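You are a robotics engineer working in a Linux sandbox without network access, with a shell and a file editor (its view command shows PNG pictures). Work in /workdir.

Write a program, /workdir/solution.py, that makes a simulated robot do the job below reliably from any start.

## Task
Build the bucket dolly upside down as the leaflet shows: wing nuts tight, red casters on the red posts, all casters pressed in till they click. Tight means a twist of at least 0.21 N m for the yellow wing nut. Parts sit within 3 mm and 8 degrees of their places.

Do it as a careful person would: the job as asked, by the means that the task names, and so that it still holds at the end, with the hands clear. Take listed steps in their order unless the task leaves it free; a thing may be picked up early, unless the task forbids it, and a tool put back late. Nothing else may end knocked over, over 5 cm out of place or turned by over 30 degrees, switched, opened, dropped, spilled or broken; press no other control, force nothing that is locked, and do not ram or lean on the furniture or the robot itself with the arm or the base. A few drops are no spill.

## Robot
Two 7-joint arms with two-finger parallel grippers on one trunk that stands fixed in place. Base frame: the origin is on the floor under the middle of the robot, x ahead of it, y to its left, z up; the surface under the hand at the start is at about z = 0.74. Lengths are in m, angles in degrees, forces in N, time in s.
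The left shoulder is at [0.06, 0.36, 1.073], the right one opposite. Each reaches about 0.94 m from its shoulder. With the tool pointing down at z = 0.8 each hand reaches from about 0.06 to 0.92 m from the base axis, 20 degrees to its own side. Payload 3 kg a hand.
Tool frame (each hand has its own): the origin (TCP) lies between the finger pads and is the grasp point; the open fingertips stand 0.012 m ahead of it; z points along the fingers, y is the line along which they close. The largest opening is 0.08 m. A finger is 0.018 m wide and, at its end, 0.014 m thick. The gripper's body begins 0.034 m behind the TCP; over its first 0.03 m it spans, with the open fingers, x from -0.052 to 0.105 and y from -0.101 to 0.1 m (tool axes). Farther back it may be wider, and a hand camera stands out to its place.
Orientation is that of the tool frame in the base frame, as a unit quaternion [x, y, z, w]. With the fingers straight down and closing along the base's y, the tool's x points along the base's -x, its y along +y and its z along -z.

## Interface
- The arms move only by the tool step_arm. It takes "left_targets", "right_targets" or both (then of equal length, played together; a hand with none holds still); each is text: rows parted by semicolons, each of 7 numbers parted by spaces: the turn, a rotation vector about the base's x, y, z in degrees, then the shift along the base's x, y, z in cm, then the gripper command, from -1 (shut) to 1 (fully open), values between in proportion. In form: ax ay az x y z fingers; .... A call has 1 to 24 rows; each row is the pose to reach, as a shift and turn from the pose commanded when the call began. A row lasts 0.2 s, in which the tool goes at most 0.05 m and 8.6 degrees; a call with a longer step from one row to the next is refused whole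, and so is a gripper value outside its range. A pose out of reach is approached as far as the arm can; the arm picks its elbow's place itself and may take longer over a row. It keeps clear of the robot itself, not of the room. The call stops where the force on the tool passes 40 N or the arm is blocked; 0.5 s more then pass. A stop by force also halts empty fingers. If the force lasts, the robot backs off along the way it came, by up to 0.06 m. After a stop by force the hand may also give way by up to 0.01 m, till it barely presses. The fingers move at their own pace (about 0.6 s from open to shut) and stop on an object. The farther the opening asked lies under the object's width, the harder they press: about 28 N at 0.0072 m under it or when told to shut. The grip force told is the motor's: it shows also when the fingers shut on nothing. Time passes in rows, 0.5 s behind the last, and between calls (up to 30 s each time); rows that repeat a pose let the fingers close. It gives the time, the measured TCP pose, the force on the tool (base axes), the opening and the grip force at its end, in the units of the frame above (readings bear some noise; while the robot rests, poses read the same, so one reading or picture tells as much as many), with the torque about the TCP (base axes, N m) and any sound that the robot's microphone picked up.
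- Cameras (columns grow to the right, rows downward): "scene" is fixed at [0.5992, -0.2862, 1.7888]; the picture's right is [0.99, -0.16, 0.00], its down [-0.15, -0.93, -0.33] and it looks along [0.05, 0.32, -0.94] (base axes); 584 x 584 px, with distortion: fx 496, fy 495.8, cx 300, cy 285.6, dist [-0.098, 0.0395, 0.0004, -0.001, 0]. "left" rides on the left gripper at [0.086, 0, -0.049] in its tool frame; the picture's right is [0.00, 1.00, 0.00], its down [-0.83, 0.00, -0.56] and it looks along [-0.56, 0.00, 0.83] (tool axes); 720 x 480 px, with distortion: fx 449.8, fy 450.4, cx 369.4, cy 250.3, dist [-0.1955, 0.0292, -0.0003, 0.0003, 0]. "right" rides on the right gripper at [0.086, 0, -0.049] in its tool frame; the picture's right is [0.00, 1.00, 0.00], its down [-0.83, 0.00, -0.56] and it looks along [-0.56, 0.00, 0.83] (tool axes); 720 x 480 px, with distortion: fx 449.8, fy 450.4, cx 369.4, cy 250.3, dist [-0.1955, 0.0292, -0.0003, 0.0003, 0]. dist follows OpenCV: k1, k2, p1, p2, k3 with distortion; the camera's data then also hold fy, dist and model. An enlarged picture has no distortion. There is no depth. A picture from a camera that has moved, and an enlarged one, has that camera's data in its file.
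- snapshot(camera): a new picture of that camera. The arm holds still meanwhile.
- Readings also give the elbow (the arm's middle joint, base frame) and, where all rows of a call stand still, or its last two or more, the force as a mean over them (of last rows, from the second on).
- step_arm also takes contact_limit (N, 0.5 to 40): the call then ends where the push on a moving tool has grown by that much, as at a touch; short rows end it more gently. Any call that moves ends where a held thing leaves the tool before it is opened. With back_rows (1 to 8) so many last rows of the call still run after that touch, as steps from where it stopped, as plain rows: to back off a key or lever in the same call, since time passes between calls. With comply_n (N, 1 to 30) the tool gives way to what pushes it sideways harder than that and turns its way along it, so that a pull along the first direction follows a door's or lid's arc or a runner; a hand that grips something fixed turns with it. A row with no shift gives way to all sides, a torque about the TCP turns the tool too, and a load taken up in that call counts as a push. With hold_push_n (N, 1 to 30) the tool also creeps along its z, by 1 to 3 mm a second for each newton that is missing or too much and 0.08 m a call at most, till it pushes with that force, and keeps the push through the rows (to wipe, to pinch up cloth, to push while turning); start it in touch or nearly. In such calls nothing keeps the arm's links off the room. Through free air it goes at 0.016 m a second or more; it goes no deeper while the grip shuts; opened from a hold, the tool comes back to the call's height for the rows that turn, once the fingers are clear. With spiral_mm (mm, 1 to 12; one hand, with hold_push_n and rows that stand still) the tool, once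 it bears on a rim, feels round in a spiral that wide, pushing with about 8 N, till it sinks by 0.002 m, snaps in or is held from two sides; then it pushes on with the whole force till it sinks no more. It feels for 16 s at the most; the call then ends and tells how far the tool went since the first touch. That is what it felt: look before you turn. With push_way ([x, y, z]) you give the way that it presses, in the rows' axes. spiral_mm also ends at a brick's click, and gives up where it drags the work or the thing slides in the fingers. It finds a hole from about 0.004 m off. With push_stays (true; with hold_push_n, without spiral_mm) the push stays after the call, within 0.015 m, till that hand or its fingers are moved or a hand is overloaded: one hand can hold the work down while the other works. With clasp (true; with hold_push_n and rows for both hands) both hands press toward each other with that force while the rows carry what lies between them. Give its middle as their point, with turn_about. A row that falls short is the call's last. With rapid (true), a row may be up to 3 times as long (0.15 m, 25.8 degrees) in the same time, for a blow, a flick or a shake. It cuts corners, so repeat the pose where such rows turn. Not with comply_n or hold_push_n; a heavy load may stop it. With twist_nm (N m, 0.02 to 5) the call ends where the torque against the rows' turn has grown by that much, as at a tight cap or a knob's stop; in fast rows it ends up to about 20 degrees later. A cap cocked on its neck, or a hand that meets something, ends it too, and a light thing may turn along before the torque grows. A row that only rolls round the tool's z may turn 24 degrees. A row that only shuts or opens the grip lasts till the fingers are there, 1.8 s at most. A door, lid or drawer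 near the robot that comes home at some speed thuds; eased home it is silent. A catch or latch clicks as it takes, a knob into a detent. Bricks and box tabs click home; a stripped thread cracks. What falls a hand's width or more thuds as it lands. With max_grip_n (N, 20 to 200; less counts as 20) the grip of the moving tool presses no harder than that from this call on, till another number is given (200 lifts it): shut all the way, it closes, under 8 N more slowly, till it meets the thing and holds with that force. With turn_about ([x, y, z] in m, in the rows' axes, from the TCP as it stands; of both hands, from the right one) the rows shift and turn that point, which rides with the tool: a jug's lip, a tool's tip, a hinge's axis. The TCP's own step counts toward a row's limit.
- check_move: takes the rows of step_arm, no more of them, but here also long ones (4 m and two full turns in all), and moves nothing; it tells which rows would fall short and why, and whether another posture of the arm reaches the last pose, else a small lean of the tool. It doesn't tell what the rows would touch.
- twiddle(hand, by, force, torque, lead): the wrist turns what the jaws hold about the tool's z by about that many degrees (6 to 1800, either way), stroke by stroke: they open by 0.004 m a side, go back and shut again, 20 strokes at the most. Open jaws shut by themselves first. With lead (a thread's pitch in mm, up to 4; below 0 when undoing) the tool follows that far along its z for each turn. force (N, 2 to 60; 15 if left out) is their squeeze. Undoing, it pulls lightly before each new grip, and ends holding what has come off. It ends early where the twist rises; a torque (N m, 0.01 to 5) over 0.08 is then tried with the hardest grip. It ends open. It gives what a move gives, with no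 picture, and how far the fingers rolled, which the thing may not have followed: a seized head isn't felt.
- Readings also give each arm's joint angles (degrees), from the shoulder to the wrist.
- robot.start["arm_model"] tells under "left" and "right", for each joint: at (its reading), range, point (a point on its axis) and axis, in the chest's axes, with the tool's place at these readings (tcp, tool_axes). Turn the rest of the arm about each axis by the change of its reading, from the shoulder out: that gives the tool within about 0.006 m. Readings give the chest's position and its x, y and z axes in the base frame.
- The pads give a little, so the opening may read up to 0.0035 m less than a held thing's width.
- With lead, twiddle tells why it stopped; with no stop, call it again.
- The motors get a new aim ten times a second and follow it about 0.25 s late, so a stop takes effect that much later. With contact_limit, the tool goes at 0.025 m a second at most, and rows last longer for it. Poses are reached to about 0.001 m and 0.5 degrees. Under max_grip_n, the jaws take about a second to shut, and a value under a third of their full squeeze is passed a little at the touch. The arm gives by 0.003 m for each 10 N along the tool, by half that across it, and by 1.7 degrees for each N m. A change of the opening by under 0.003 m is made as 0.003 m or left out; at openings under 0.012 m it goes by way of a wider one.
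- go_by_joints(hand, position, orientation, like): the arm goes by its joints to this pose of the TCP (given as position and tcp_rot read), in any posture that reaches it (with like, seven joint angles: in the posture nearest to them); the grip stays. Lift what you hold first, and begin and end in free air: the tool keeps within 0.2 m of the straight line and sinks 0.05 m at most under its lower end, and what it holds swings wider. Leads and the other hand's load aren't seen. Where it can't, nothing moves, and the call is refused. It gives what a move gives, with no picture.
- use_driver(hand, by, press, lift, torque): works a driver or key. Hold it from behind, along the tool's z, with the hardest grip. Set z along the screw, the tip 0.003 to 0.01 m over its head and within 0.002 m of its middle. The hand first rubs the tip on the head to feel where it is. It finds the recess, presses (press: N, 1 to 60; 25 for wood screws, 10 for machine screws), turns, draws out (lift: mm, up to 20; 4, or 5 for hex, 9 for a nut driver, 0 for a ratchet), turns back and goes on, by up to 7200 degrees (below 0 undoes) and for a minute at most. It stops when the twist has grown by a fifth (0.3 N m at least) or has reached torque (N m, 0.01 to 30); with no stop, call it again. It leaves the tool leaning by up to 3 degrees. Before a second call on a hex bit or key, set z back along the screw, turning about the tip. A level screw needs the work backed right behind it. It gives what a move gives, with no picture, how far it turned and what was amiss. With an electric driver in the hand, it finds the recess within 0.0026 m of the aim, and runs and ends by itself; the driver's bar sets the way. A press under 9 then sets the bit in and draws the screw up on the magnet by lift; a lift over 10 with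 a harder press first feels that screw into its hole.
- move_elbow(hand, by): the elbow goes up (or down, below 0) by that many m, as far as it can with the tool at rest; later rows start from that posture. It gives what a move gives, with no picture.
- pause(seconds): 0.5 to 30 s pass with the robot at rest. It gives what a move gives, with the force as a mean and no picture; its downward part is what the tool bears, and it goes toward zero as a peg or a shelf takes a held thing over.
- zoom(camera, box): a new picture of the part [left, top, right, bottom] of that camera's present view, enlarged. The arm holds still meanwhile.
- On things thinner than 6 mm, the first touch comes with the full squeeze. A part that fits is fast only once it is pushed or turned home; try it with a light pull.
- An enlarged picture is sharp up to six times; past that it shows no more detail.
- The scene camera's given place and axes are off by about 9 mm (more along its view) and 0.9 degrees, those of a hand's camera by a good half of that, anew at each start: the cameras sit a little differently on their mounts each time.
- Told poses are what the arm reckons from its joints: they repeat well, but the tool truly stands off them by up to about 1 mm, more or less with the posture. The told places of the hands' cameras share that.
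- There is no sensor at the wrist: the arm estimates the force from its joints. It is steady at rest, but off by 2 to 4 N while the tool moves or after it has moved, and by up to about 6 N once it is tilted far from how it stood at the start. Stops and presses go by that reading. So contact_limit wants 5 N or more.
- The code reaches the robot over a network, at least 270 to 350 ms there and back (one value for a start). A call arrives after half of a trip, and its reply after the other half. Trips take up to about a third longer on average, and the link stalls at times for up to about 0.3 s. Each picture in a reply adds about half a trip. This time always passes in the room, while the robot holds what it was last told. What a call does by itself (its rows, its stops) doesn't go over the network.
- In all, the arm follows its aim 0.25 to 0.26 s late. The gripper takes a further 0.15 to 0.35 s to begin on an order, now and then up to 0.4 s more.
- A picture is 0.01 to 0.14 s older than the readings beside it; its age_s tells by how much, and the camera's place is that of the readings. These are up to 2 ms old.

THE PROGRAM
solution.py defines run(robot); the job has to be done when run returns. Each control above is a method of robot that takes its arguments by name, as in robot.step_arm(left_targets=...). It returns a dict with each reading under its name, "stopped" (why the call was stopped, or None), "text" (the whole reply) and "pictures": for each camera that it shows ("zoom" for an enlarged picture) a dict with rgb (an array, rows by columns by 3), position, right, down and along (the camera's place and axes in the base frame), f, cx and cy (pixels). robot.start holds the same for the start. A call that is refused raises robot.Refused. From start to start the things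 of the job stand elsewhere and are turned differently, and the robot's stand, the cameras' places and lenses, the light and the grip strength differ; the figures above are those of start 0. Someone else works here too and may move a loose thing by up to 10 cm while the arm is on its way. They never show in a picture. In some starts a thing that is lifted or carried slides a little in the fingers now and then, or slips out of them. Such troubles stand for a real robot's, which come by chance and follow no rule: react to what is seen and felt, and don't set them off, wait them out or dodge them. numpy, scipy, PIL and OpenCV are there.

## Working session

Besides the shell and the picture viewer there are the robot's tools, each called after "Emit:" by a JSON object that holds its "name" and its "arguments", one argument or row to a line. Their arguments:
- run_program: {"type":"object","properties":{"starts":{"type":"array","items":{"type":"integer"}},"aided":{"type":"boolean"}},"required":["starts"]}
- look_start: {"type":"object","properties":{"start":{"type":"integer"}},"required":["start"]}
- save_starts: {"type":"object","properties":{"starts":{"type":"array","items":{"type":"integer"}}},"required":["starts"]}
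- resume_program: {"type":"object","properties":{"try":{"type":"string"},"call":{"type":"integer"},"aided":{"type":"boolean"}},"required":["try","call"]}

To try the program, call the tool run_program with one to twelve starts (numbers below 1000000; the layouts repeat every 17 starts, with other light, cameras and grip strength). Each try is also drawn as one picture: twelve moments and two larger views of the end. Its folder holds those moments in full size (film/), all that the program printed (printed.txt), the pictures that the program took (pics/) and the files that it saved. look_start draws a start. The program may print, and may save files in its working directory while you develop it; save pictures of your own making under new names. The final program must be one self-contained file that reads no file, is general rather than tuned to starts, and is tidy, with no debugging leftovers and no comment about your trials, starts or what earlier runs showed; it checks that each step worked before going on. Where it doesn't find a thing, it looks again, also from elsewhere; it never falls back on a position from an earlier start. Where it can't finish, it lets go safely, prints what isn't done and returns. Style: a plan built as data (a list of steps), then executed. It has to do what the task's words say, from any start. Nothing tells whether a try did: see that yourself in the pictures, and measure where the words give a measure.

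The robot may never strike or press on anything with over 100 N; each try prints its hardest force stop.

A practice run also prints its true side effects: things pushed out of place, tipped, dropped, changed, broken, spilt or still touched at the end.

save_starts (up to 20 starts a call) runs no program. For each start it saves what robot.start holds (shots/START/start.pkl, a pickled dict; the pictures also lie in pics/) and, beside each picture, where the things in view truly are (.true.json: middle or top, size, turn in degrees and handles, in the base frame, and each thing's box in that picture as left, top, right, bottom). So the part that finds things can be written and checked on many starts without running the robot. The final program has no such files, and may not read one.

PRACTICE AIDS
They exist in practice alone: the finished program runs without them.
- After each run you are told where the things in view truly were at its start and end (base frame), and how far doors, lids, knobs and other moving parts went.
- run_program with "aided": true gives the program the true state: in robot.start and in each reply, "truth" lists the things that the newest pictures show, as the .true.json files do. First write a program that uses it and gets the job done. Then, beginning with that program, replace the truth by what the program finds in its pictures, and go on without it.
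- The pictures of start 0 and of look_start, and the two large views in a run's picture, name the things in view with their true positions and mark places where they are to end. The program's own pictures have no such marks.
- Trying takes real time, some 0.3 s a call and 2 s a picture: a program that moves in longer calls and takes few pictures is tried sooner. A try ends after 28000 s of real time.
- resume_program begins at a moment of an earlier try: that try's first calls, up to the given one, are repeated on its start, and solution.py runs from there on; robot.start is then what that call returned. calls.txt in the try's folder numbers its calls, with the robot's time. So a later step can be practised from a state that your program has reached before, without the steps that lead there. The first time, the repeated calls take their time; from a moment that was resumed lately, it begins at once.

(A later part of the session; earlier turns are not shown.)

```bash
cd /workdir; cat src/h_*.py
```

```text
# ---------------------------------------------------------------- what is on the table

WORK_MIDDLE = np.array([0.75, 0.0, TABLE])
ON_TABLE = [(np.eye(3), 360)]
SEEN, SURE = 0.42, 0.62
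COARSE = (6, 5, 4, 3, 2.5, 2, 1.5, 1.2, 1)
FINE = (2, 1.5, 1.2, 1, 0.8)

Scan = namedtuple("Scan", "view centre span hand")


class Thing:
    def __init__(self, kind, at):
        self.kind, self.shape, self.at = kind, SHAPES[kind], at
        self.misses = 0

    @property
    def core(self):
        return apply(self.at, self.shape.core)

    def floor_under(self, point):
        """The height of this thing's core solid if the point lies over it, else of the table."""
        solid = self.shape.solids[0]
        local = np.r_[apply(inverse(self.at), point)[:2], self.shape.core[2]]
        return TABLE + solid.rings[..., 2].max() * np.all(solid.normals @ local < solid.offsets)

    def stamp(self, heights):
        """Raises a map of heights to this thing's top."""
        for solid in self.shape.solids:
            corners = apply(self.at, solid.rings.reshape(-1, 3))
            (x0, y0), (x1, y1) = ROOM.cells(corners.min(axis=0)), ROOM.cells(corners.max(axis=0))
            cells = np.dstack(np.mgrid[x0:x1 + 1, y0:y1 + 1]) * ROOM.step + ROOM.low
            normals = solid.normals @ self.at[:3, :3].T
            rise = np.where(np.abs(normals[:, 2]) < 1e-6, 1e-6, normals[:, 2])
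            z = (solid.offsets + normals @ self.at[:3, 3] - cells @ normals[:, :2].T) / rise
            top, bottom = z[..., rise > 0].min(axis=2), z[..., rise < 0].max(axis=2)
            patch = heights[x0:x1 + 1, y0:y1 + 1]
            np.maximum(patch, np.where(top > bottom, top, 0), out=patch)

    def outline(self, view):
        """The cells of the table that the thing covers in the picture."""
        mask = np.zeros(ROOM.size, np.uint8)
        for solid in self.shape.solids:
            x, y = ROOM.cells(on_plane(apply(self.at, solid.rings.reshape(-1, 3)), view.eye, TABLE))
            cv2.fillConvexPoly(mask, cv2.convexHull(np.int32(np.c_[y, x])), 1)
        return mask


class Seated(Thing):
    """A part that goes where the base goes."""

    def __init__(self, kind, at, base):
        self.base = base
        super().__init__(kind, at)

    @property
    def at(self):
        return self.base.at @ self.on_base

    @at.setter
    def at(self, at):
        self.on_base = inverse(self.base.at) @ at


def distance_inside(mask):
    return cv2.distanceTransform(np.uint8(mask), cv2.DIST_L2, 5) * ROOM.step


def slid_to(at, point, eye, height):
    """The pose moved along the line of sight till that point of it has the height."""
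    return shift(*(on_plane(point, eye, height) - point)) @ at


def doubt_of(at):
    return spread((1, 1, 15), (6, 6, 0.7)) if tilt(at) < 6 else spread(12, (8, 8, 5))


def find_base(view, centre, span, like=np.eye(4)):
    """The base's pose in a picture, told apart from its turned likenesses by the red posts, else by a former pose."""
    shape, anywhere = SHAPES["base"], np.ones(ROOM.size, np.uint8)
    view.blockers = []
    found = [fit(shape, at, [view], (10, 8, 6, 4, 3, 3), UPRIGHT)
             for at in candidates(view, shape, ON_TABLE, TABLE, centre, span, anywhere, anywhere, 3)]
    at = max(found, key=lambda p: likeness(shape, p, view), default=None)
    if at is None or likeness(shape, at, view) < 0.3:
        return None
    rim = np.array([15 * MM * toward(angle) + height * Z for angle in ANY_TURN for height in (0.045, 0.055, POST_TOP)])

    def evidence(turned):
        pixels = view.pixels(np.vstack([apply(turned @ post, rim) for post, colour in zip(POSTS, POST_COLOURS) if colour == "red"]))
        red = nearest(view.colours, pixels)[:, COLOURS.index("red")]
        return np.mean((red - 0.15) * view.inside(pixels)) - turn_between(turned, like) / 3600

    return max((at @ spin(Z, 72 * k) for k in range(5)), key=evidence)


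def share_in_sight(thing, view):
    """How much of the thing lies in the picture with no blocker before it."""
    points = apply(thing.at, sight_of(thing.shape, thing.at, view).face)
    ahead = (points - view.eye) @ view.place[:3, 2] > 0.03
    return float(np.mean(ahead & view.inside(view.pixels(points)) & view.shows(points)))


def overlap(a, b):
    return any(np.mean(one.shape.depth(apply(inverse(one.at) @ other.at, evenly(other.shape.points, 80))) > -MM) > 0.2
               or length(one.core - other.core) < 0.012 for one, other in ((a, b), (b, a)))


class World:
    def __init__(self):
        self.base = None
        self.trays, self.loose, self.phantoms = [], [], []
        self.built = {}
        self.table = self.bulky = self.ground = None

    def parts(self):
        return self.loose + list(self.built.values())

    def things(self):
        return [self.base] + self.trays + self.parts()

    def missing(self, kind):
        return KINDS[kind].count - sum(part.kind == kind for part in self.parts())

    def open_seats(self, kind):
        return [seat for seat in SEATS if seat.kind == kind and seat not in self.built
                and (seat not in BENEATH or BENEATH[seat] in self.built)]

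    def forget(self, part):
        if part in self.loose:
            self.loose.remove(part)
        for seat in [seat for seat, seated in self.built.items() if seated is part]:
            del self.built[seat]

    def floor_at(self, point):
        return max(thing.floor_under(point) for thing in [self.base] + self.trays)

    def heights(self, without=()):
        """The height of everything but the given things, cell by cell."""
        heights = self.ground.copy()
        for thing in self.things():
            if thing not in without:
                thing.stamp(heights)
        return heights

    def holders(self):
        """The cups and fitted sockets that take a caster's stem, with the thing that each is on."""
        cups = [(seat, tray) for tray in self.trays if tray.kind == "caster tray" for seat in CUP_SEATS]
        return cups + [(seat, self.base) for seat in self.open_seats("red caster") + self.open_seats("grey caster")]

    def block_view(self, view, point, radius, hand=()):
        """Tells the view what may hide a thing of that radius at the point; the thing itself doesn't."""
        view.blockers = list(hand)
        for thing in self.things():
            away = thing.core - point
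            aside = length(np.cross(away, unit(view.eye - point)))
            if length(away) > 3 * MM and aside < radius + 1.3 * thing.shape.radius:
                view.blockers.append((thing.shape, thing.at))

    def map_table(self, view):
        """Finds the table top by the colour round the base; tells which of its cells show something else."""
        points = ROOM.points(TABLE)
        pixels = view.pixels(points)
        r, g, b = np.log(sample(view.smooth, pixels) + 10).transpose(2, 0, 1)
        tint = np.dstack([r - g, b - g])
        away = np.linalg.norm(points - self.base.at[:3, 3], axis=2)
        ring = tint[(away > 0.13) & (away < 0.2) & (nearest(view.colours, pixels).max(axis=2) < 0.5)]
        bare = (np.abs(tint - np.median(ring, axis=0)) < (0.1, 0.12)).all(axis=2) & view.inside(pixels)
        bare = cv2.morphologyEx(np.uint8(bare), cv2.MORPH_OPEN, ROOM.disc(6 * MM))
        labels = ndimage.label(bare | (cv2.dilate(self.base.outline(view), ROOM.disc(0.02)) & (away < 0.125)))[0]
        sizes = np.bincount(labels.ravel()) * ROOM.step ** 2
        near = np.unique(labels[(away < 0.3) & (labels > 0)])
        top = np.isin(labels, near[sizes[near] > 0.01])
        self.table = np.zeros(ROOM.size, np.uint8)
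        cv2.fillConvexPoly(self.table, cv2.convexHull(cv2.findNonZero(np.uint8(top))), 1)
        return self.table & ~bare & 1

    def map_ground(self, view, covered):
        """Gives a height to the bulky things that aren't of the kit, and to all that lies beyond the table."""
        for thing in self.things():
            covered = covered & ~cv2.dilate(thing.outline(view), ROOM.disc(8 * MM)) & 1
        bulky = cv2.dilate(cv2.morphologyEx(covered, cv2.MORPH_OPEN, ROOM.disc(0.035)), ROOM.disc(0.03)) & covered
        paper = nearest(view.colours, view.pixels(ROOM.points(TABLE)))[..., COLOURS.index("white")]
        labels, count = ndimage.label(bulky)
        tops = np.r_[0, np.where(ndimage.mean(paper, labels, range(1, count + 1)) > 0.25, 0.35, 0.07)]
        near_side = np.maximum.accumulate(self.table[::-1], axis=0)[::-1]
        beyond = np.clip(1.6 * (distance_inside(1 - near_side) - 0.05), 0, 0.2)
        self.bulky = bulky
        self.ground = np.float32(TABLE + beyond + np.minimum(0.01 + 3 * distance_inside(bulky), tops[labels]))

    def settle_tray(self, tray, view, reaches):
        """Fits the tray whichever way round suits the picture; tells how well."""
        starts = [tray.at @ shift(*5 * MM * way) for way in (0 * X, X, -X, Y, -Y)] + [tray.at @ spin(Z, 180)]
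        options = [fit(tray.shape, at, [view], reaches, spread((0.02, 0.02, 3), (8, 8, 0.3))) for at in starts]
        qualities = [match_quality(tray.shape, at, view, 1.0) - 0.015 * (k > 0) for k, at in enumerate(options)]
        if max(qualities) > 0.3:
            tray.at = options[int(np.argmax(qualities))]
        return max(qualities)

    def find_trays(self, view):
        self.trays = []
        inner = distance_inside(self.table) > 0.03
        for kind in ("socket tray", "caster tray"):
            view.blockers = []
            trays = [Thing(kind, at) for at in candidates(view, SHAPES[kind], [(np.eye(3), 180)], TABLE, WORK_MIDDLE, 0.6,
                                                          inner, self.table, 2)]
            qualities = [self.settle_tray(tray, view, (6, 4, 3, 3)) for tray in trays]
            if max(qualities, default=0) > 0.3:
                self.trays.append(trays[int(np.argmax(qualities))])

    def map_room(self, view):
        """Maps the table, the trays and what else stands there; tells which cells of the table are covered."""
        covered = self.map_table(view)
        self.find_trays(view)
        self.map_ground(view, covered)
        return covered

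    def settle(self, kind, at, view, hand=()):
        """A part's rough pose, set on what bears it and fitted to the picture; and how well it fits."""
        shape = SHAPES[kind]
        core = apply(at, shape.core)
        if tilt(at) < 6 and kind.endswith("caster"):
            stands = [anchor.at @ seat.at @ shift(z=seat.rests_at) for seat, anchor in self.holders()]
            options = [(slid_to(at, at[:3, 3], view.eye, stand[2, 3]), stand) for stand in stands]
            at = next((p for p, stand in options if length(p[:3, 3] - stand[:3, 3]) < 0.012), at)
        else:
            above = core[2] - apply(at, shape.corners)[:, 2].min()
            at = slid_to(at, core, view.eye, self.floor_at(core) + above)
        self.block_view(view, apply(at, shape.core), shape.radius, hand)
        view.blockers = [(s, p) for s, p in view.blockers if s is not shape or length(apply(p, s.core) - core) > 0.012]
        at = fit(shape, at, [view], COARSE, doubt_of(at))
        return likeness(shape, at, view), at

    def sightings(self, kind, scan, wanted, rests):
        """What may be parts of a kind that aren't known yet, each with how well it fits the picture."""
        shape = SHAPES[kind]
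        free = cv2.erode(self.table, ROOM.disc(4 * MM)) & ~cv2.erode(self.bulky, ROOM.disc(0.03)) & 1
        for part in self.parts():
            free &= ~cv2.erode(part.outline(scan.view), ROOM.disc(2 * MM))
        rough = candidates(scan.view, shape, rests, scan.centre[2], scan.centre, scan.span, free, self.table,
                           3 + wanted * (2 if len(rests) == 1 else 5))
        return [(quality, Thing(kind, at)) for quality, at in (self.settle(kind, at, scan.view, scan.hand) for at in rough)]

    def distinct(self, sightings, least):
        """The best sightings that overlap neither each other nor a known part; those once disproved count for less."""
        def credit(sighting):
            return sighting[0] - 0.2 * sum(length(sighting[1].core - ghost.core) < 0.01 and ghost.kind == sighting[1].kind
                                           for ghost in self.phantoms)
        chosen = []
        for sighting in sorted(sightings, key=credit, reverse=True):
            if credit(sighting) > least and not any(overlap(sighting[1], other) for other in self.parts() + chosen):
                chosen.append(sighting[1])
        return chosen

    def seek(self, kind, scans, wanted, found=(), enough=SURE):
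        """Adds up to so many parts of a kind from the scans, trying their usual ways to lie before the rare ones."""
        found = list(found)
        for (rests, doubt), scan in itertools.product(((KINDS[kind].rests, 0), (KINDS[kind].tumbled, 0.08)), scans):
            if len(self.distinct(found, enough)) < wanted:
                found += [(quality - doubt, part) for quality, part in self.sightings(kind, scan, wanted, rests)]
        added = self.distinct(found, SEEN)[:wanted]
        self.loose += added
        return added

    def look_in_seat(self, seat, view, hand=()):
        """Notes a part in an open seat if the picture shows one there, whichever way it is turned."""
        shape, home = SHAPES[seat.kind], self.base.at @ seat.at
        self.block_view(view, apply(home, shape.core), shape.radius, hand)
        starts = [home @ shift(z=height) @ spin(Z, angle) for angle in seat.turns for height in {0, seat.rests_at}]
        starts = sorted(starts, key=lambda at: -match_quality(shape, at, view, 1.5))[:3]
        quality, at = max(((likeness(shape, at, view), at) for at in
                           (fit(shape, at, [view], COARSE[3:], spread((1, 1, 15), 1)) for at in starts)), key=lambda pair: pair[0])
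        if quality > SEEN and self.sits(seat, at):
            self.built[seat] = Seated(seat.kind, at, self.base)

    def refit(self, thing, view, hand=()):
        """Fits a known thing anew to a close picture; tells how well it shows there."""
        self.block_view(view, thing.core, thing.shape.radius, hand)
        if thing in self.trays:
            return self.settle_tray(thing, view, (4, 3, 2, 1.5))
        doubt = spread((0.02, 0.02, 2), (5, 5, 1)) if thing is self.base else doubt_of(thing.at)
        attempts = [(0, FINE, doubt, 0), (0, COARSE, doubt, 0)] + [(0, COARSE, spread(12, 8), 0.06)] * (thing is not self.base)
        attempts += [(angle, COARSE, doubt, 0.03) for angle in ((-1.5, 1.5, -3.5, 3.5) if thing is self.base else (-20, 20, -40, 40))]
        quality, best = 0.0, thing.at
        for k, (angle, reaches, doubt, handicap) in enumerate(attempts):
            if k < 2 or quality < 0.76:
                at = fit(thing.shape, pose(turn(Z, angle) @ thing.at[:3, :3], thing.at[:3, 3]), [view], reaches, doubt)
                quality, best = max((quality, best), (likeness(thing.shape, at, view) - handicap, at), key=lambda pair: pair[0])
        if quality > SEEN:
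            thing.at = best
        return quality

    def in_sight(self, thing, view, hand=()):
        self.block_view(view, thing.core, thing.shape.radius, hand)
        return share_in_sight(thing, view)

    def review(self, view, hand):
        """Fits anew all that a close picture shows well; tells how well each fits."""
        view.blockers = list(hand)
        shown = [thing for thing in [self.base] + self.trays + self.loose
                 if share_in_sight(thing, view) > (0.7 if thing in self.loose else 0.1 if thing is self.base else 0.3)]
        return {thing: self.refit(thing, view, hand) for thing in shown}

    def sits(self, seat, at):
        """Whether a part at this pose is in the seat, pressed or screwed home or not yet."""
        local = inverse(self.base.at @ seat.at) @ at
        askew = min(abs(wrapped(heading(local[:3, 0]) - angle)) for angle in seat.turns) if seat in BRACE_SEATS else 0
        return (length(local[:2, 3]) < 2.5 * MM and -2 * MM < local[2, 3] < seat.rests_at + 2.2 * MM
                and tilt(local) < (15 if seat in NUT_SEATS else 6) and askew < 5)
```

```bash
cd /workdir; cat src/i_*.py
```

```text
# ---------------------------------------------------------------- choosing grasps, places and ways

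def box_points(xs, ys, zs):
    return np.array(list(itertools.product(xs, ys, zs)), float) * MM


def carried(tools, points):
    """Points given in the tool's frame, for each of many tool poses."""
    return points @ tools[:, :3, :3].transpose(0, 2, 1) + tools[:, None, :3, 3]


def ramp(value, fine, bad):
    return np.clip((value - fine) / (bad - fine), 0, 1)


STAND_OFF, HOVER, FINGER_SLACK = 70 * MM, 18 * MM, 4.5 * MM
BODY = np.vstack([box_points((-22, 0, 22), range(-102, 103, 12), [-34]), box_points((-52, -40), (-18, -6, 6, 18), (-44, -56)),
                  box_points((72, 85, 98, 112), (-17, -6, 6, 17), [-40])])
UPPER_BODY = np.vstack([box_points((-28, 28), range(-96, 97, 24), (-66, -100)), box_points([-48], (-12, 12), (-70, -90)),
                        box_points((52, 80, 105), (-12, 12), [-75]), box_points((-38, 0, 38), (-38, 0, 38), (-125, -160)),
                        box_points((-20, 20), (75, 100), [-130])])
BALL = 56 * MM * np.vstack([sphere_points(44)[19:], -Z])
ONE_FINGER = np.vstack([box_points((-9, -3, 3, 9), (0.5, 6, 12, 18.5), [12])]
                       + [box_points((-9, 0, 9), (0.5, 10, thick), [z]) for z, thick in ((0, 20), (-12, 25), (-24, 31))])
FINGERS = np.vstack([ONE_FINGER, ONE_FINGER * (1, -1, 1)])
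RELAY_COST, MAKESHIFT_COST, DEAD_END, GOOD_ENOUGH = 3.0, 11.0, 40.0, 8.0

Pick = namedtuple("Pick", "cost arm thing tool opening width within", defaults=[None] * 6)
Place = namedtuple("Place", "cost target tool")


@dataclass
class Target:
    """Where a part may go: its pose on the thing that bears the seat, or in the room."""
    seat: Seat
    anchor: Thing
    within: np.ndarray

    @property
    def at(self):
        return self.within if self.anchor is None else self.anchor.at @ self.within


@dataclass
class Load:
    """A part in a hand, with its pose in the tool's frame."""
    arm: Arm
    kind: str
    within: np.ndarray
    width: float
    fumbles: int = 0


@functools.cache
def firm_grasps(kind):
    """The kind's grasps in which the fingers meet only the faces meant; those that hide a caster's stem cost more."""
    shape, kept = SHAPES[kind], []
    for grasp in KINDS[kind].grasps:
        u, v, w = apply(inverse(grasp.at), shape.points).T
        if np.abs(v[(np.abs(u) < 11 * MM) & (w < 13.5 * MM)]).max() < grasp.width / 2 + MM:
            eye = (grasp.at @ CAMERA_IN_TOOL)[:3, 3]
            blind = kind.endswith("caster") and shape.hides(np.array([6 * MM * unit(eye * (1, 1, 0)) - 0.02 * Z]), eye).any()
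            kept.append(grasp._replace(cost=grasp.cost + 0.8 * blind))
    return kept


class Relief:
    """The height of everything, widened by three margins."""

    def __init__(self, heights):
        self.tight, self.wide, self.broad = (cv2.dilate(heights, ROOM.disc(radius * MM)) for radius in (2, 6, 14))

    @staticmethod
    def above(heights, points):
        return (points[..., 2] - heights[ROOM.cells(points)]).min(axis=-1)

    def finger_room(self, tools, widths):
        """The room under the fingers, a little wider open than the widths, with the least and with a good margin."""
        points = carried(tools, FINGERS + np.sign(FINGERS) * Y * np.reshape(widths, (-1, 1, 1)) / 2)
        return self.above(self.tight, points), self.above(self.wide, points)

    def body_room(self, arm, tools):
        """The room under the gripper's body, its camera and the links of the wrist."""
        posture = arm.posture(tools)
        links = np.stack([tools[:, :3, 3] - WRIST_TO_TOOL * tools[:, :3, 2], posture.wrist, posture.wrist + 0.076 * posture.hinge,
                          posture.wrist + 0.06 * posture.hinge - 0.13 * posture.forearm], axis=1)
        balls = (links[:, :, None] + BALL).reshape(len(tools), 4 * len(BALL), 3)
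        return np.min([self.above(self.wide, carried(tools, BODY)), self.above(self.broad, carried(tools, UPPER_BODY)),
                       self.above(self.broad, balls) - 3 * MM], axis=0)


class Planner:
    def __init__(self, world, arms):
        self.world, self.arms = world, arms
        self.failures, self.latest, self.outlooks = [], None, {}

    def strain(self, arm, relief, tools, widths):
        """What it costs to work at these tool poses: infinite where the arm doesn't reach or the hand doesn't fit."""
        shape = tools.shape[:-2]
        tools, widths = tools.reshape(-1, 4, 4), np.broadcast_to(widths, shape).ravel()
        cost = np.full(len(tools), np.inf)
        lean = np.degrees(np.arccos(np.clip(-tools[:, 2, 2], -1, 1)))
        usable = np.flatnonzero((lean < 62) & (np.linalg.norm(tools[:, :2, 3] - arm.shoulder[:2], axis=1) < 0.95))
        for index in np.array_split(usable, 1 + len(usable) // 8000):
            index = index[arm.reaches(tools[index])]
            index = index[arm.reaches(tools[index] @ shift(z=-STAND_OFF)) & arm.reaches(shift(z=0.045) @ tools[index])]
            tight, wide = relief.finger_room(tools[index], widths[index])
            index, tight, wide = (values[tight > MM] for values in (index, tight, wide))
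            body = np.minimum(relief.body_room(arm, tools[index]), relief.body_room(arm, tools[index] @ shift(z=-STAND_OFF)))
            posture = arm.posture(tools[index])
            cost[index] = (np.where(body > 2 * MM, ramp(body, 15 * MM, 2 * MM), np.inf) + (lean[index] / 30) ** 2
                           + 1.5 * ramp(wide, 0, -8 * MM) + 0.7 * ramp(tight, 3.5 * MM, MM)
                           + ramp(posture.slack, 15 * MM, 3 * MM) + ramp(posture.bend, 22, 10)
                           + ramp(np.abs(posture.twist), 125, TWIST_RANGE) + np.abs(posture.twist) / 400)
        for failed_arm, failed in self.failures:
            alike = np.sum(tools[:, :3, :3] * failed[:3, :3], axis=(1, 2)) > 2.85
            cost += 2.5 * (failed_arm is arm) * alike * (np.linalg.norm(tools[:, :3, 3] - failed[:3, 3], axis=1) < 0.025)
        return cost.reshape(shape)

    @staticmethod
    def way_cost(arm, tools):
        """A small cost for getting to these poses, so that a choice once made is kept."""
        far = np.linalg.norm(tools[..., :3, 3] - arm.pose[:3, 3], axis=-1)
        turned = np.sum(tools[..., :3, :3] * arm.pose[:3, :3], axis=(-2, -1))
        return 0.6 * ramp(far, 0.1, 0.6) + 0.6 * ramp(turned, 2.99, 2.93) + 0.6 * ramp(far, 0.075, 0.1)

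    def free_spots(self, relief):
        """Flat places well inside the table: some that both hands reach, and some of the roomiest."""
        world = self.world
        low = cv2.erode(relief.tight, ROOM.disc(0.012))
        flat = (relief.broad - low < 1.5 * MM) & (distance_inside(world.table) > 0.05) & (world.bulky == 0)
        points = ROOM.points(TABLE)[::10, ::10].reshape(-1, 3)
        points = points[flat[ROOM.cells(points)]]
        points[:, 2] = [world.floor_at(point) for point in points]
        reach = np.array([np.linalg.norm(points[:, :2] - arm.shoulder[:2], axis=1) for arm in self.arms])
        room = np.minimum(distance_inside(relief.tight < TABLE + 0.02)[ROOM.cells(points)], 0.11)
        away = np.linalg.norm(points - world.base.core, axis=1)
        usable = ((reach.min(axis=0) < 0.79) & (away < 0.5) & (np.abs(relief.tight[ROOM.cells(points)] - points[:, 2]) < 3 * MM)
                  & ((away > 0.2) | all(seat in world.built for seat in NUT_SEATS)))
        spots = []
        for merit, total in ((room / 2 - reach.max(axis=0), 7), (room - away / 8, 14)):
            for k in np.argsort(-merit):
                if usable[k] and len(spots) < total and all(length(points[k] - spot) > 0.05 for spot in spots):
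                    spots.append(points[k])
        return spots

    def relays(self, kind, relief, rests, floor=OPEN_FLOOR):
        """Where a part may be set down on its way, to be taken anew."""
        shape, targets = SHAPES[kind], []
        outline = evenly(shape.points, 120)
        for spot, rest in itertools.product(self.free_spots(relief), rests):
            for yaw in ANY_TURN[:1] if kind == "socket" and rest[2, 2] > 0.99 else ANY_TURN:
                at = pose(turn(Z, yaw) @ rest)
                at[:3, 3] = spot - apply(at, shape.middle) * (1, 1, 0) - apply(at, shape.corners)[:, 2].min() * Z
                if relief.wide[ROOM.cells(apply(at, outline))].max() < spot[2] + 2.5 * MM:
                    targets.append(Target(floor, None, at))
        if kind.endswith("caster"):
            targets += [Target(seat, anchor, seat.at @ spin(Z, angle))
                        for seat, anchor in self.world.holders() for angle in seat.turns
                        if seat.kind != kind and self.vacant(anchor.at @ seat.at)]
        return targets

    @staticmethod
    def rests_for(kind, upturned):
        return KINDS[kind].set_down if upturned or kind.endswith("caster") else KINDS[kind].set_down[:1]

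    def remoteness(self, point):
        return min(length((point - arm.shoulder)[:2]) for arm in self.arms)

    def vacant(self, at):
        """Whether no loose part is in or over the mouth of a seat."""
        around = at[:3, 3] + np.array([radius * MM * toward(angle) for radius in (0, 10, 20) for angle in ANY_TURN[::2]])
        return not any(thing.shape.hides(apply(inverse(thing.at), around - 2 * MM * Z), apply(inverse(thing.at), around + Z)).any()
                       for thing in self.world.loose)

    def seat_value(self, seat):
        """Far casters come first, while the hand has room."""
        return 6 * (seat in CASTER_SEATS) * (0.9 - self.remoteness(apply(self.world.base.at, seat.at[:3, 3])))

    def outlook(self, kind, rests):
        """The targets for a kind of part, the cost that remains at each, and the least cost in all for each arm and grasp."""
        key = kind, np.array(rests).tobytes()
        if key not in self.outlooks:
            relays = self.relays(kind, Relief(self.world.heights()), rests) if rests else []
            relief = Relief(self.world.heights([part for part in self.world.loose if part.kind == kind]))
            self.outlooks[key] = self.weigh_targets(kind, relief, relays)
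        return self.outlooks[key]

    def weigh_targets(self, kind, relief, relays):
        base = self.world.base
        finals = [Target(seat, base, seat.at @ spin(Z, angle)) for seat in SEATS for angle in seat.turns
                  if seat.kind == kind and seat not in self.world.built]
        targets = finals + relays
        values = np.array([self.seat_value(final.seat) for final in finals] + [DEAD_END] * len(relays))
        if not targets:
            return targets, values, {arm: np.inf for arm in self.arms}
        tools, widths, own = self.tools_for(kind, [shift(z=t.seat.let_go_at) @ t.at for t in targets], firm_grasps(kind))
        costs = {arm: self.strain(arm, relief, tools, widths).min(axis=1) for arm in self.arms}
        extra = np.array([RELAY_COST + (t.anchor is base) for t in relays])
        for _ in range(4):
            onward = {arm: (costs[arm] + values[:, None]).min(axis=0) for arm in self.arms}
            again = np.min([(costs[arm] + own + onward[arm]).min(axis=1) for arm in self.arms], axis=0)
            values[len(finals):] = np.minimum(again[len(finals):] + extra, DEAD_END)
        return targets, values, onward

    @staticmethod
    def tools_for(kind, poses, grasps):
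        """Tool poses by pose, symmetry and grasp; and each grasp's width and own cost."""
        turns = np.array([spin(Z, angle) for angle in KINDS[kind].symmetries])
        at, widths, own = (np.array(column) for column in zip(*grasps))
        return np.array(poses)[:, None, None] @ turns[:, None] @ at, widths, own

    def buried(self, thing):
        """Whether another loose part lies over this one."""
        points = apply(thing.at, evenly(thing.shape.points, 100))
        return any(other.shape.hides(apply(inverse(other.at), points), apply(inverse(other.at), points + Z), -MM).sum() > 3
                   for other in self.world.loose if other is not thing)

    def cheapest(self, arm, thing, relief, tools, widths, costs):
        """The best of many tool poses on a thing: its cost, and its index into the flattened poses."""
        cost = (self.strain(arm, relief, tools, widths) + self.way_cost(arm, tools) + costs + 3 * thing.misses).ravel()
        return cost.min(), cost.argmin()

    def firm_pick(self, arm, thing, relief, onward):
        tools, widths, own = self.tools_for(thing.kind, [thing.at], firm_grasps(thing.kind))
        cost, k = self.cheapest(arm, thing, relief, tools, widths, own + onward + 4 * self.buried(thing))
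        tool, width = tools.reshape(-1, 4, 4)[k], widths[k % len(widths)]
        return Pick(cost, arm, thing, tool, width + 2 * FINGER_SLACK, width, inverse(tool) @ thing.at)

    @staticmethod
    @functools.cache
    def set_down_costs(kind):
        """For each makeshift grasp, how hard it is to lay the part on a bare table with it."""
        _, shut, _, widths, _ = makeshift_grasps(kind)
        costs = [np.full(len(shut), 5.0)]
        for rest in KINDS[kind].set_down:
            up = rest[2] @ shut[:, :3]
            fingers = (up[:, :3] @ FINGERS.T).min(axis=1) - np.abs(up[:, 1]) * widths / 2
            room = np.minimum(fingers, (up[:, :3] @ BODY[::2].T).min(axis=1) - 3 * MM) + up[:, 3] - (SHAPES[kind].corners @ rest[2]).min()
            costs.append(np.where(room > 0, (np.degrees(np.arccos(np.clip(-up[:, 2], -1, 1))) / 30) ** 2, np.inf))
        return np.min(costs, axis=0)

    def makeshift_pick(self, arm, thing, relief, onward):
        tools, shut, extents, widths, own = makeshift_grasps(thing.kind)
        extents, own = np.maximum(extents - 3 * MM, 4 * MM), own + self.set_down_costs(thing.kind)
        cost, k = self.cheapest(arm, thing, relief, thing.at @ tools, extents, own + onward + 4 * self.buried(thing))
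        return Pick(cost + MAKESHIFT_COST, arm, thing, thing.at @ tools[k], extents[k] + 2 * FINGER_SLACK, widths[k], inverse(shut[k]))

    def choose_pick(self, things):
        """The part, arm and grasp with which a seat is filled most easily."""
        around, kinds = {thing: Relief(self.world.heights([thing])) for thing in things}, {thing.kind for thing in things}
        for with_relays in (False, True):
            upturned = any(tilt(thing.at) > 100 for thing in things)
            onward = {kind: self.outlook(kind, self.rests_for(kind, upturned) if with_relays else [])[2] for kind in kinds}
            picks = [self.firm_pick(arm, thing, around[thing], onward[thing.kind][arm]) for thing in things for arm in self.arms]
            if min(pick.cost for pick in picks) < GOOD_ENOUGH:
                break
        if min(pick.cost for pick in picks) > MAKESHIFT_COST + 3:
            picks += [self.makeshift_pick(arm, thing, around[thing], min(np.min(cost) for cost in onward[thing.kind].values()))
                      for thing in things for arm in self.arms]
        return self.feasible(picks, f"no grasp brings the {things[0].kind} to its seat")

    def can_pick(self, things):
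        try:
            return bool(things and self.choose_pick(things))
        except Trouble:
            return False

    def best_place(self, load, relief, targets, values):
        if not targets:
            return Place(np.inf, None, None)
        tools = self.tools_for(load.kind, [t.at for t in targets], [Grasp(inverse(load.within), load.width, 0)])[0][:, :, 0]
        lifted = np.array([shift(z=t.seat.let_go_at) for t in targets])[:, None] @ tools
        cost = self.strain(load.arm, relief, lifted, load.width) + np.reshape(values, (-1, 1)) + self.way_cost(load.arm, tools)
        k = np.unravel_index(cost.argmin(), cost.shape)
        return Place(cost[k], targets[k[0]], tools[k])

    def choose_place(self, load, finish):
        """Where the held part goes next (to its seat only with finish), and the tool's pose for the part to end there."""
        world, relief = self.world, Relief(self.world.heights())
        seats = [seat for seat in world.open_seats(load.kind) if finish and self.vacant(world.base.at @ seat.at)]
        rests = self.rests_for(load.kind, angle_between(load.within[:3, 2], -Z) > 60)
        for relay_rests, limit in (([], GOOD_ENOUGH), (rests, np.inf)):
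            targets, values, _ = self.outlook(load.kind, relay_rests)
            barred = [t.seat.kind == load.kind and t.seat not in seats for t in targets]
            place = self.best_place(load, relief, targets, np.where(barred, np.inf, values))
            if place.cost < limit:
                return place
        targets = self.relays(load.kind, relief, [(load.arm.pose @ load.within)[:3, :3]], LAST_RESORT)
        targets = [target for target in targets if target.anchor is None]
        places = [self.best_place(load, relief, targets, [10 * self.remoteness(t.at[:3, 3]) for t in targets])]
        return self.feasible(places, f"no place takes the {load.kind} as it is held")

    def lowest(self, load, place):
        """How far above its end the part is when it comes to rest or the fingers run out of room."""
        seat = place.target.seat
        heights = np.arange(seat.rests_at + 0.5 * MM, seat.let_go_at, MM)
        tools = np.array([shift(z=height) @ place.tool for height in heights])
        return min(heights[Relief(self.world.heights()).finger_room(tools, load.width)[0] > MM], default=seat.let_go_at)

    def choose_handle(self, move):
        """The arm and the grasp on a post with which to draw the base along."""
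        base = self.world.base
        relief = Relief(self.world.heights([base, *(self.world.built.get(seat) for seat in SOCKET_SEATS)]))
        tools, width = base.at @ np.array([grasp.at for grasp in POST_GRASPS]), POST_GRASPS[0].width
        lever = np.linalg.norm(np.cross(tools[:, :3, 3] - base.core, unit(move))[:, 2:], axis=1)
        pushing = (tools[:, :3, 3] - base.core) @ move < 0
        picks = []
        for arm in self.arms:
            costs = 20 * lever + 3 * pushing + np.where(arm.reaches(shift(*move) @ tools, 2), 0, np.inf)
            cost, k = self.cheapest(arm, base, relief, tools, width, costs)
            picks.append(Pick(cost, arm, base, tools[k], width + 3 * FINGER_SLACK, width))
        return self.feasible(picks, "no post is within reach")

    def choose_touch(self, caster):
        """The arm and the pose at which its shut fingertips bear on top of a caster's wheel."""
        relief, top, picks = Relief(self.world.heights([caster])), apply(caster.at, WHEEL) + 0.025 * Z, []
        rotations = [turn(Z, yaw) @ turn(Y, lean) @ DOWN for yaw in ANY_TURN for lean in either_way(0, 8, 16, 24, 32, 40)]
        tools = np.array([pose(r, top - r @ (-9 * MM * np.sign(round(r[2, 0], 3)), 0, 12 * MM)) for r in rotations])
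        for arm in self.arms:
            cost, k = self.cheapest(arm, caster, relief, tools, 0.0, 0.0)
            picks.append(Pick(cost, arm, caster, tools[k], 0.0))
        return self.feasible(picks, "the caster is out of reach")

    @staticmethod
    def feasible(choices, complaint):
        best = min(choices, key=lambda choice: choice.cost)
        if best.cost >= DEAD_END:
            raise Trouble(complaint)
        return best

    def turning_room(self, nut, point, opening):
        """The arm that can turn farthest with its upright tool at the point over a nut, and its lowest and highest yaw."""
        relief, ranges = Relief(self.world.heights([nut])), []
        for arm in self.arms:
            yaws = heading(point - arm.shoulder) + TWIST_MIDDLE * arm.side + np.arange(-150, 151, 10)
            tools = np.array([pose(pointing(yaw), point) for yaw in yaws])
            labels, count = ndimage.label(np.isfinite(self.strain(arm, relief, tools, opening - 2 * FINGER_SLACK)))
            for run in (yaws[labels == k + 1] for k in range(count)):
                ranges.append((np.ptp(run) + 100 * arm.posture(tools[0]).slack - 30 * self.way_cost(arm, tools).min(), arm, run))
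        if not ranges or np.ptp(max(ranges, key=lambda entry: entry[0])[2]) < 190:
            raise Trouble("no hand has room to turn the nut")
        _, arm, run = max(ranges, key=lambda entry: entry[0])
        return arm, run[0], run[-1]

    def route(self, arm, goal, width, load):
        """Rows that lead over everything to the goal, as low as may be; None if the joints allow no way."""
        relief = Relief(self.world.heights())
        for height in min(arm.pose[2, 3], goal[2, 3]) + np.arange(0, 0.31, 0.025):
            start, end = arm.raised(arm.pose, height), arm.raised(goal, height)
            for way in arm.swings(start, end):
                tools = np.array([blend(a, b, share) for a, b in zip(way, way[1:]) for share in (0, 1 / 3, 2 / 3)] + [end])
                rooms = [relief.finger_room(tools, width)[1], relief.body_room(arm, tools)]
                if load is not None:
                    rooms.append(relief.above(relief.wide, carried(tools @ load.within, evenly(SHAPES[load.kind].points, 80))))
                if np.min(rooms) > 13 * MM:
                    up = [] if start is arm.pose else straight(arm.pose, start) + [start]
                    return up + list(way[1:]) + ([] if end is goal else [end] + straight(end, goal))
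        return None

    def base_shift(self):
        """How to move the base so that its studs and posts are within easy reach, clear of all else."""
        world, base = self.world, self.world.base
        others = cv2.dilate(world.heights([base, *world.built.values()]), ROOM.disc(6 * MM))
        outline = apply(base.at, base.shape.points)
        on_table = distance_inside(world.table)

        def shortfall(move):
            def far(seats):
                points = np.array([apply(base.at, seat.at[:3, 3]) + move for seat in seats])
                return np.min([np.linalg.norm(points[:, :2] - arm.shoulder[:2], axis=1) for arm in self.arms], axis=0)
            return 10 * np.sum((far(NUT_SEATS) - 0.775).clip(0)) + np.sum((far(CASTER_SEATS) - 0.785).clip(0)) + 0.15 * length(move)

        def clear(move):
            way = outline + np.linspace(0, 1, 16)[1:, None, None] * move
            grazed = (others[ROOM.cells(way)] > way[..., 2] + 2 * MM).sum(axis=1)
            at_first = (others[ROOM.cells(outline)] > outline[:, 2] + 2 * MM).sum()
            return grazed.max() <= at_first and on_table[ROOM.cells(base.core + move)] > 0.125

        moves = sorted(box_points(range(0, -201, -5), range(-60, 61, 10), [0]), key=shortfall)
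        best = next((move for move in moves if not move.any() or clear(move)))
        return best if shortfall(best) < shortfall(np.zeros(3)) - 0.012 else None
```

```bash
cd /workdir; sed -n 1,290p src/j_*.py
```

```text
# ---------------------------------------------------------------- the steps of the job

CALIBRATION = (12, 12, 10, 8, 6, 5, 4, 4, 3, 3, 2, 2, 1.5, 1.5)
CALIBRATION_VIEWS = ((80, (0, 0)), (0, (0, -25)), (-60, (10, 10)), (-130, (0, 0)))
FAR = 0.835
PITCH, NUT_HOLD, NUT_OPENING, NUT_CLEAR = MM, 19.5 * MM, 38 * MM, 16 * MM
STILL = (np.zeros(3), np.zeros(3), 0.0)


class Job:
    def __init__(self, robot):
        self.robot = robot
        self.arms = [Arm(robot, "left"), Arm(robot, "right")]
        self.scene = Camera("scene", spread(0.02, 0.1))
        self.world = World()
        self.planner = Planner(self.world, self.arms)
        self.load = None
        self.done = set()

    # ------------------------------------------------------------ getting about

    def travel(self, arm, goal, opening=None):
        """Takes one hand over everything to the goal, with the other arm out of the way."""
        for other in self.arms:
            if other is not arm and goal is not arm.parking:
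                self.park(other)
        load = self.load if self.load and self.load.arm is arm else None
        if load is None:
            arm.opening = arm.opening if opening is None else min(opening, WIDEST)
        if self.world.ground is None:
            rows = next((way[1:] for way in arm.swings(arm.pose, goal)), None)
        else:
            rows = self.planner.route(arm, goal, load.width if load else max(arm.opening, arm.width), load)
        if rows is not None:
            arm.follow(rows)
        else:
            arm.go(arm.raised(arm.pose, TABLE + 0.26))
            arm.go_by_joints(arm.raised(goal, TABLE + 0.26))
            arm.go(goal)

    def park(self, arm):
        if not near(arm.pose, arm.parking, 0.02, 10):
            self.travel(arm, arm.parking)
        if arm.parked_joints is None:
            arm.parked_joints = arm.joints
        elif np.abs(arm.joints - arm.parked_joints).max() > 35:
            arm.go_by_joints(arm.parking, arm.parked_joints)

    def hand(self, arm):
        """What the hand itself hides from its camera."""
        held = self.load and self.load.arm is arm
        return arm.fingers() + ([(SHAPES[self.load.kind], arm.pose @ self.load.within)] if held else [])

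    def view_from_above(self, arm, point, distance, twist=0.0, lean=(0.0, 0.0)):
        """A hand's picture of the point, or of the nearest place to it that the arm allows."""
        relief = self.world.ground is not None and Relief(self.world.heights())
        for pull in np.arange(0, 0.35, 0.02):
            aim = point + pull * arm.inward(point)
            bearing = heading(aim - arm.shoulder)
            tool = arm.facing(aim, distance, bearing + twist, turn(Z, bearing)[:2, :2] @ lean)
            if arm.reaches(tool, 4) and tool[0, 3] < 0.8 and (not relief or relief.body_room(arm, tool[None])[0] > 0.04):
                self.travel(arm, tool, WIDEST)
                return arm.look()
        raise Trouble("no place to look from")

    # ------------------------------------------------------------ finding things

    def overview(self, _):
        """Finds the base roughly, and from it the table, the trays and what else stands about."""
        for arm in self.arms:
            self.park(arm)
        view = self.scene.take(self.robot)
        at = find_base(view, WORK_MIDDLE, 0.5)
        if at is not None:
            level = shift(z=TABLE - at[2, 3])
            self.scene.mount, at = inverse(view.told) @ level @ view.place, level @ at
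        for arm in self.arms:
            if at is None:
                at = find_base(self.view_from_above(arm, WORK_MIDDLE + 0.1 * arm.side * Y, 0.42, -45 * arm.side), WORK_MIDDLE, 0.35)
        if at is None:
            raise Trouble("the base isn't in sight")
        self.world.base = Thing("base", at)
        self.world.map_room(view)
        self.done.add("the table")

    def calibrate(self, arms):
        """Learns how a hand's camera truly sits from four views of the base."""
        arm, base = arms[0], self.world.base
        arm.camera.mount = np.eye(4)
        views = [self.view_from_above(arm, base.core, 0.3, twist * arm.side, np.array(lean) * (1, arm.side))
                 for twist, lean in CALIBRATION_VIEWS]
        found = {view: find_base(view, base.at[:3, 3], 0.06, base.at) for view in views}
        views, at = [view for view in views if found[view] is not None], None
        if len(views) > 2:
            at = reconcile(base.shape, [found[view] for view in views], views)
            at = fit(base.shape, at, views, CALIBRATION[2:], UPRIGHT, calibrate=arm.camera)
        if at is None or min(match_quality(base.shape, at, view) for view in views) < 0.35:
            self.done.discard("the table")
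            raise Trouble(f"the {arm.name} camera's views of the base don't agree")
        base.at = at
        self.done.add(arm)

    def scene_scan(self, whole, centre, radius=0.26):
        """An enlarged scene picture of a place on the table."""
        pixels = whole.pixels(centre + radius * np.array([toward(angle) for angle in ANY_TURN]))
        side = int(min(whole.size.min() - 4, np.ptp(pixels, axis=0).max()))
        low = np.clip((pixels.min(axis=0) + pixels.max(axis=0) - side) / 2, 0, whole.size - 1 - side).astype(int)
        return Scan(self.scene.take(self.robot, [*low, *(low + side)]), centre, radius + 0.01, ())

    def calibrate_scene(self, whole, close):
        """Learns how the scene camera truly sits from the base's pose as a hand saw it."""
        base = self.world.base
        seen = find_base(whole, base.at[:3, 3], 0.05, base.at)
        if seen is None or not near(seen, base.at, 0.045, 4):
            self.done -= {"the table", self.arms[-1]}
            raise Trouble("the base isn't where the hand saw it")
        self.scene.mount = inverse(whole.told) @ base.at @ inverse(seen) @ whole.place
        fit(base.shape, base.at, [close], CALIBRATION[3:], FIXED, calibrate=self.scene)
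        self.done.add(self.scene)

    def survey(self, _=None):
        """With the hands out of the way, checks all that is known and looks for the parts that aren't."""
        world, base = self.world, self.world.base
        if self.load:
            self.put(finish=False)
        for arm in self.arms:
            self.park(arm)
        whole = self.scene.take(self.robot)
        if self.scene in self.done and world.refit(base, whole) < SEEN:
            self.move_base(find_base(whole, base.at[:3, 3], 0.3, base.at))
        middle = np.array([WORK_MIDDLE[0], base.core[1], TABLE + 2 * MM])
        scans = [self.scene_scan(whole, middle + y * Y) for y in (0, 0.27, -0.27)]
        if self.scene not in self.done:
            self.calibrate_scene(whole, scans[0].view)
        covered = world.map_room(whole)
        for thing in world.things():
            share, view = max(((world.in_sight(thing, scan.view), scan.view) for scan in scans), key=lambda pair: pair[0])
            if share > 0.5 and world.refit(thing, view) < (SEEN if thing in world.loose else 0.25):
                world.forget(thing)
        for seat in SEATS:
            if world.missing(seat.kind) and seat in world.open_seats(seat.kind):
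                world.look_in_seat(seat, scans[0].view)
        for kind in KINDS:
            tray = next((tray for tray in world.trays if (tray.kind == "caster tray") == kind.endswith("caster")), base)
            world.seek(kind, sorted(scans, key=lambda scan: length(scan.centre - tray.core)), world.missing(kind))
        world.map_ground(whole, covered)
        self.done.add("the parts")
        return whole

    def move_base(self, at):
        if at is None:
            raise Trouble("the base isn't where it was")
        if not near(at, self.world.base.at, 0.02, 10):
            self.done -= {"the base's place"}
        self.world.base.at = at

    def hunt(self, kinds):
        """Looks for a missing part all over the table: from afar, then with the hands."""
        world = self.world
        whole = self.survey()
        spots = [np.array([x, world.base.core[1] + y, TABLE + 2 * MM])
                 for y in (0, 0.25, -0.25, 0.5, -0.5) for x in (0.64, 0.86)]
        spots = [spot for spot in spots if world.table[ROOM.cells(spot)]]

        def scans():
            yield [self.scene_scan(whole, spot, 0.17) for spot in spots]
            for spot in spots:
                arm = min(self.arms, key=lambda arm: length(spot - arm.shoulder))
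                yield [Scan(self.view_from_above(arm, spot, 0.3), spot, 0.2, self.hand(arm))]

        sources = scans()
        while not any(part.kind in kinds for part in world.loose):
            batch = next(sources, None)
            if batch is None:
                raise Trouble(f"no {' or '.join(sorted(kinds))} is in sight")
            for kind in kinds:
                world.seek(kind, batch, world.missing(kind))
        self.planner.outlooks.clear()

    def inspect(self, arm, thing):
        """Looks at a thing from close by; gives it as it is, or the part of its kind that is found beside its place."""
        world, view, hand = self.world, arm.look(), self.hand(arm)
        qualities = world.review(view, hand)
        quality = qualities[thing] if thing in qualities else world.refit(thing, view, hand)
        if thing in world.loose and quality < 0.7:
            world.forget(thing)
            found = world.seek(thing.kind, [Scan(view, np.r_[thing.core[:2], world.floor_at(thing.core)], 0.11, hand)], 1,
                               [(quality + 0.03, thing)], 0.7)
            if not found:
                world.phantoms.append(thing)
            elif found[0] is not thing:
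                self.planner.outlooks.clear()
                found[0].misses, thing, quality = thing.misses, found[0], 1.0
        if quality < (SEEN if thing in world.loose else 0.33) or thing not in world.things():
            raise Trouble(f"the {thing.kind} isn't where it was")
        return thing

    def close_in(self, choose):
        """Goes to where a pick begins, looks, and chooses anew till the choice holds; then goes in."""
        seen = None
        for _ in range(6):
            pick = choose()
            arm, stand_off = pick.arm, pick.tool @ shift(z=-STAND_OFF)
            self.planner.latest = arm, pick.tool
            if seen == (arm, pick.thing) and near(arm.pose, stand_off, 0.045, 35):
                arm.opening = min(pick.opening, WIDEST)
                arm.follow(straight(arm.pose, stand_off) + [stand_off] + straight(stand_off, pick.tool @ shift(z=-0.032), 0.02))
                return pick
            self.travel(arm, stand_off, pick.opening)
            seen = arm, self.inspect(arm, pick.thing)
        raise Trouble("the looks don't settle on a grasp")

    def grasp(self, pick):
        arm = pick.arm
        if arm.feel(pick.tool) > 3 * MM:
            pick.thing.misses += 0.3
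            raise Trouble(f"the fingers met something on their way to the {pick.thing.kind}")
        arm.grip(0)
        if not max(pick.width - 5.5 * MM, 1.5 * MM) < arm.width < pick.width + 3.5 * MM:
            pick.thing.misses += 0.3
            raise Trouble(f"the {pick.thing.kind} isn't in the fingers as meant")

    @staticmethod
    def let_go(arm, width):
        arm.grip(max(width + 2 * FINGER_SLACK, 13 * MM))
        back = arm.pose @ shift(z=-STAND_OFF)
        arm.follow(straight(arm.pose, arm.pose @ shift(z=-0.024), 0.012) + straight(arm.pose @ shift(z=-0.024), back, 0.025))

    # ------------------------------------------------------------ moving things

    def draw_near(self, _):
        """Draws the base toward the robot by a post, so that the hands reach all its seats."""
        world, move = self.world, self.planner.base_shift()
        if move is not None:
            pick = self.close_in(lambda: self.planner.choose_handle(move))
            arm, move = pick.arm, self.planner.base_shift()
            if move is not None:
                self.grasp(pick)
                start = arm.pose
                arm.feel(shift(*move) @ arm.pose, 16)
                world.base.at = arm.pose @ inverse(start) @ world.base.at
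                self.let_go(arm, pick.opening - 2 * FINGER_SLACK)
            self.move_base(find_base(self.view_from_above(arm, world.base.core, 0.27, -45 * arm.side), world.base.at[:3, 3], 0.06,
                                     world.base.at))
        self.done.add("the base's place")

    def fetch(self, wanted):
        def choose():
            parts = [part for part in self.world.loose if wanted(part)]
            if not parts:
                raise Trouble("the part is no longer there")
            return self.planner.choose_pick(parts)

        pick = self.close_in(choose)
        self.grasp(pick)
        self.world.forget(pick.thing)
        self.load = Load(pick.arm, pick.thing.kind, pick.within, pick.arm.width + MM)
        pick.arm.go(shift(z=0.036) @ pick.arm.pose, 0.009)

    def settle_load(self, view):
        """Finds how the part truly lies in the fingers; it may have slid or turned."""
        load, arm = self.load, self.load.arm
        if arm.width < 1.5 * MM:
            raise Trouble(f"the {load.kind} slipped out")
        shape, axes = SHAPES[load.kind], arm.pose[:3, :3]
        self.world.block_view(view, apply(arm.pose @ load.within, shape.core), shape.radius, arm.fingers())

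        def evidence(at):
            met, due, _ = edge_tally(shape, at, view)
            return met - 0.35 * due

        at = fit(shape, arm.pose @ load.within, [view], COARSE[3:], spread((1.5, 2.5, 1.5), (1.2, 0.5, 1.2)), axes)
        options = [(evidence(at) + 2.5, at)]
        for angle, drop in itertools.product((0, -10, 10, -22, 22, -38, 38, -60, 60), (0, 6 * MM)):
            start = shift(z=-drop) @ arm.pose @ spin(Y, angle) @ load.within
            at = fit(shape, start, [view], COARSE, spread((4, 5, 4), (6, 1, 6)), axes)
            options.append((evidence(at) - abs(angle) / 30, at))
        at = max(options, key=lambda pair: pair[0])[1]
        if likeness(shape, at, view) > SEEN:
            load.within = inverse(arm.pose) @ at
        load.width = arm.width + MM

    def hover_over_place(self, finish):
        """Carries the part over its place, and looks at both till they agree with the plan."""
        world, load, arm, seen = self.world, self.load, self.load.arm, False
        for _ in range(5):
            place = self.planner.choose_place(load, finish)
            hover = shift(z=place.target.seat.mouth + HOVER) @ place.tool
            self.planner.latest = arm, place.tool
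```

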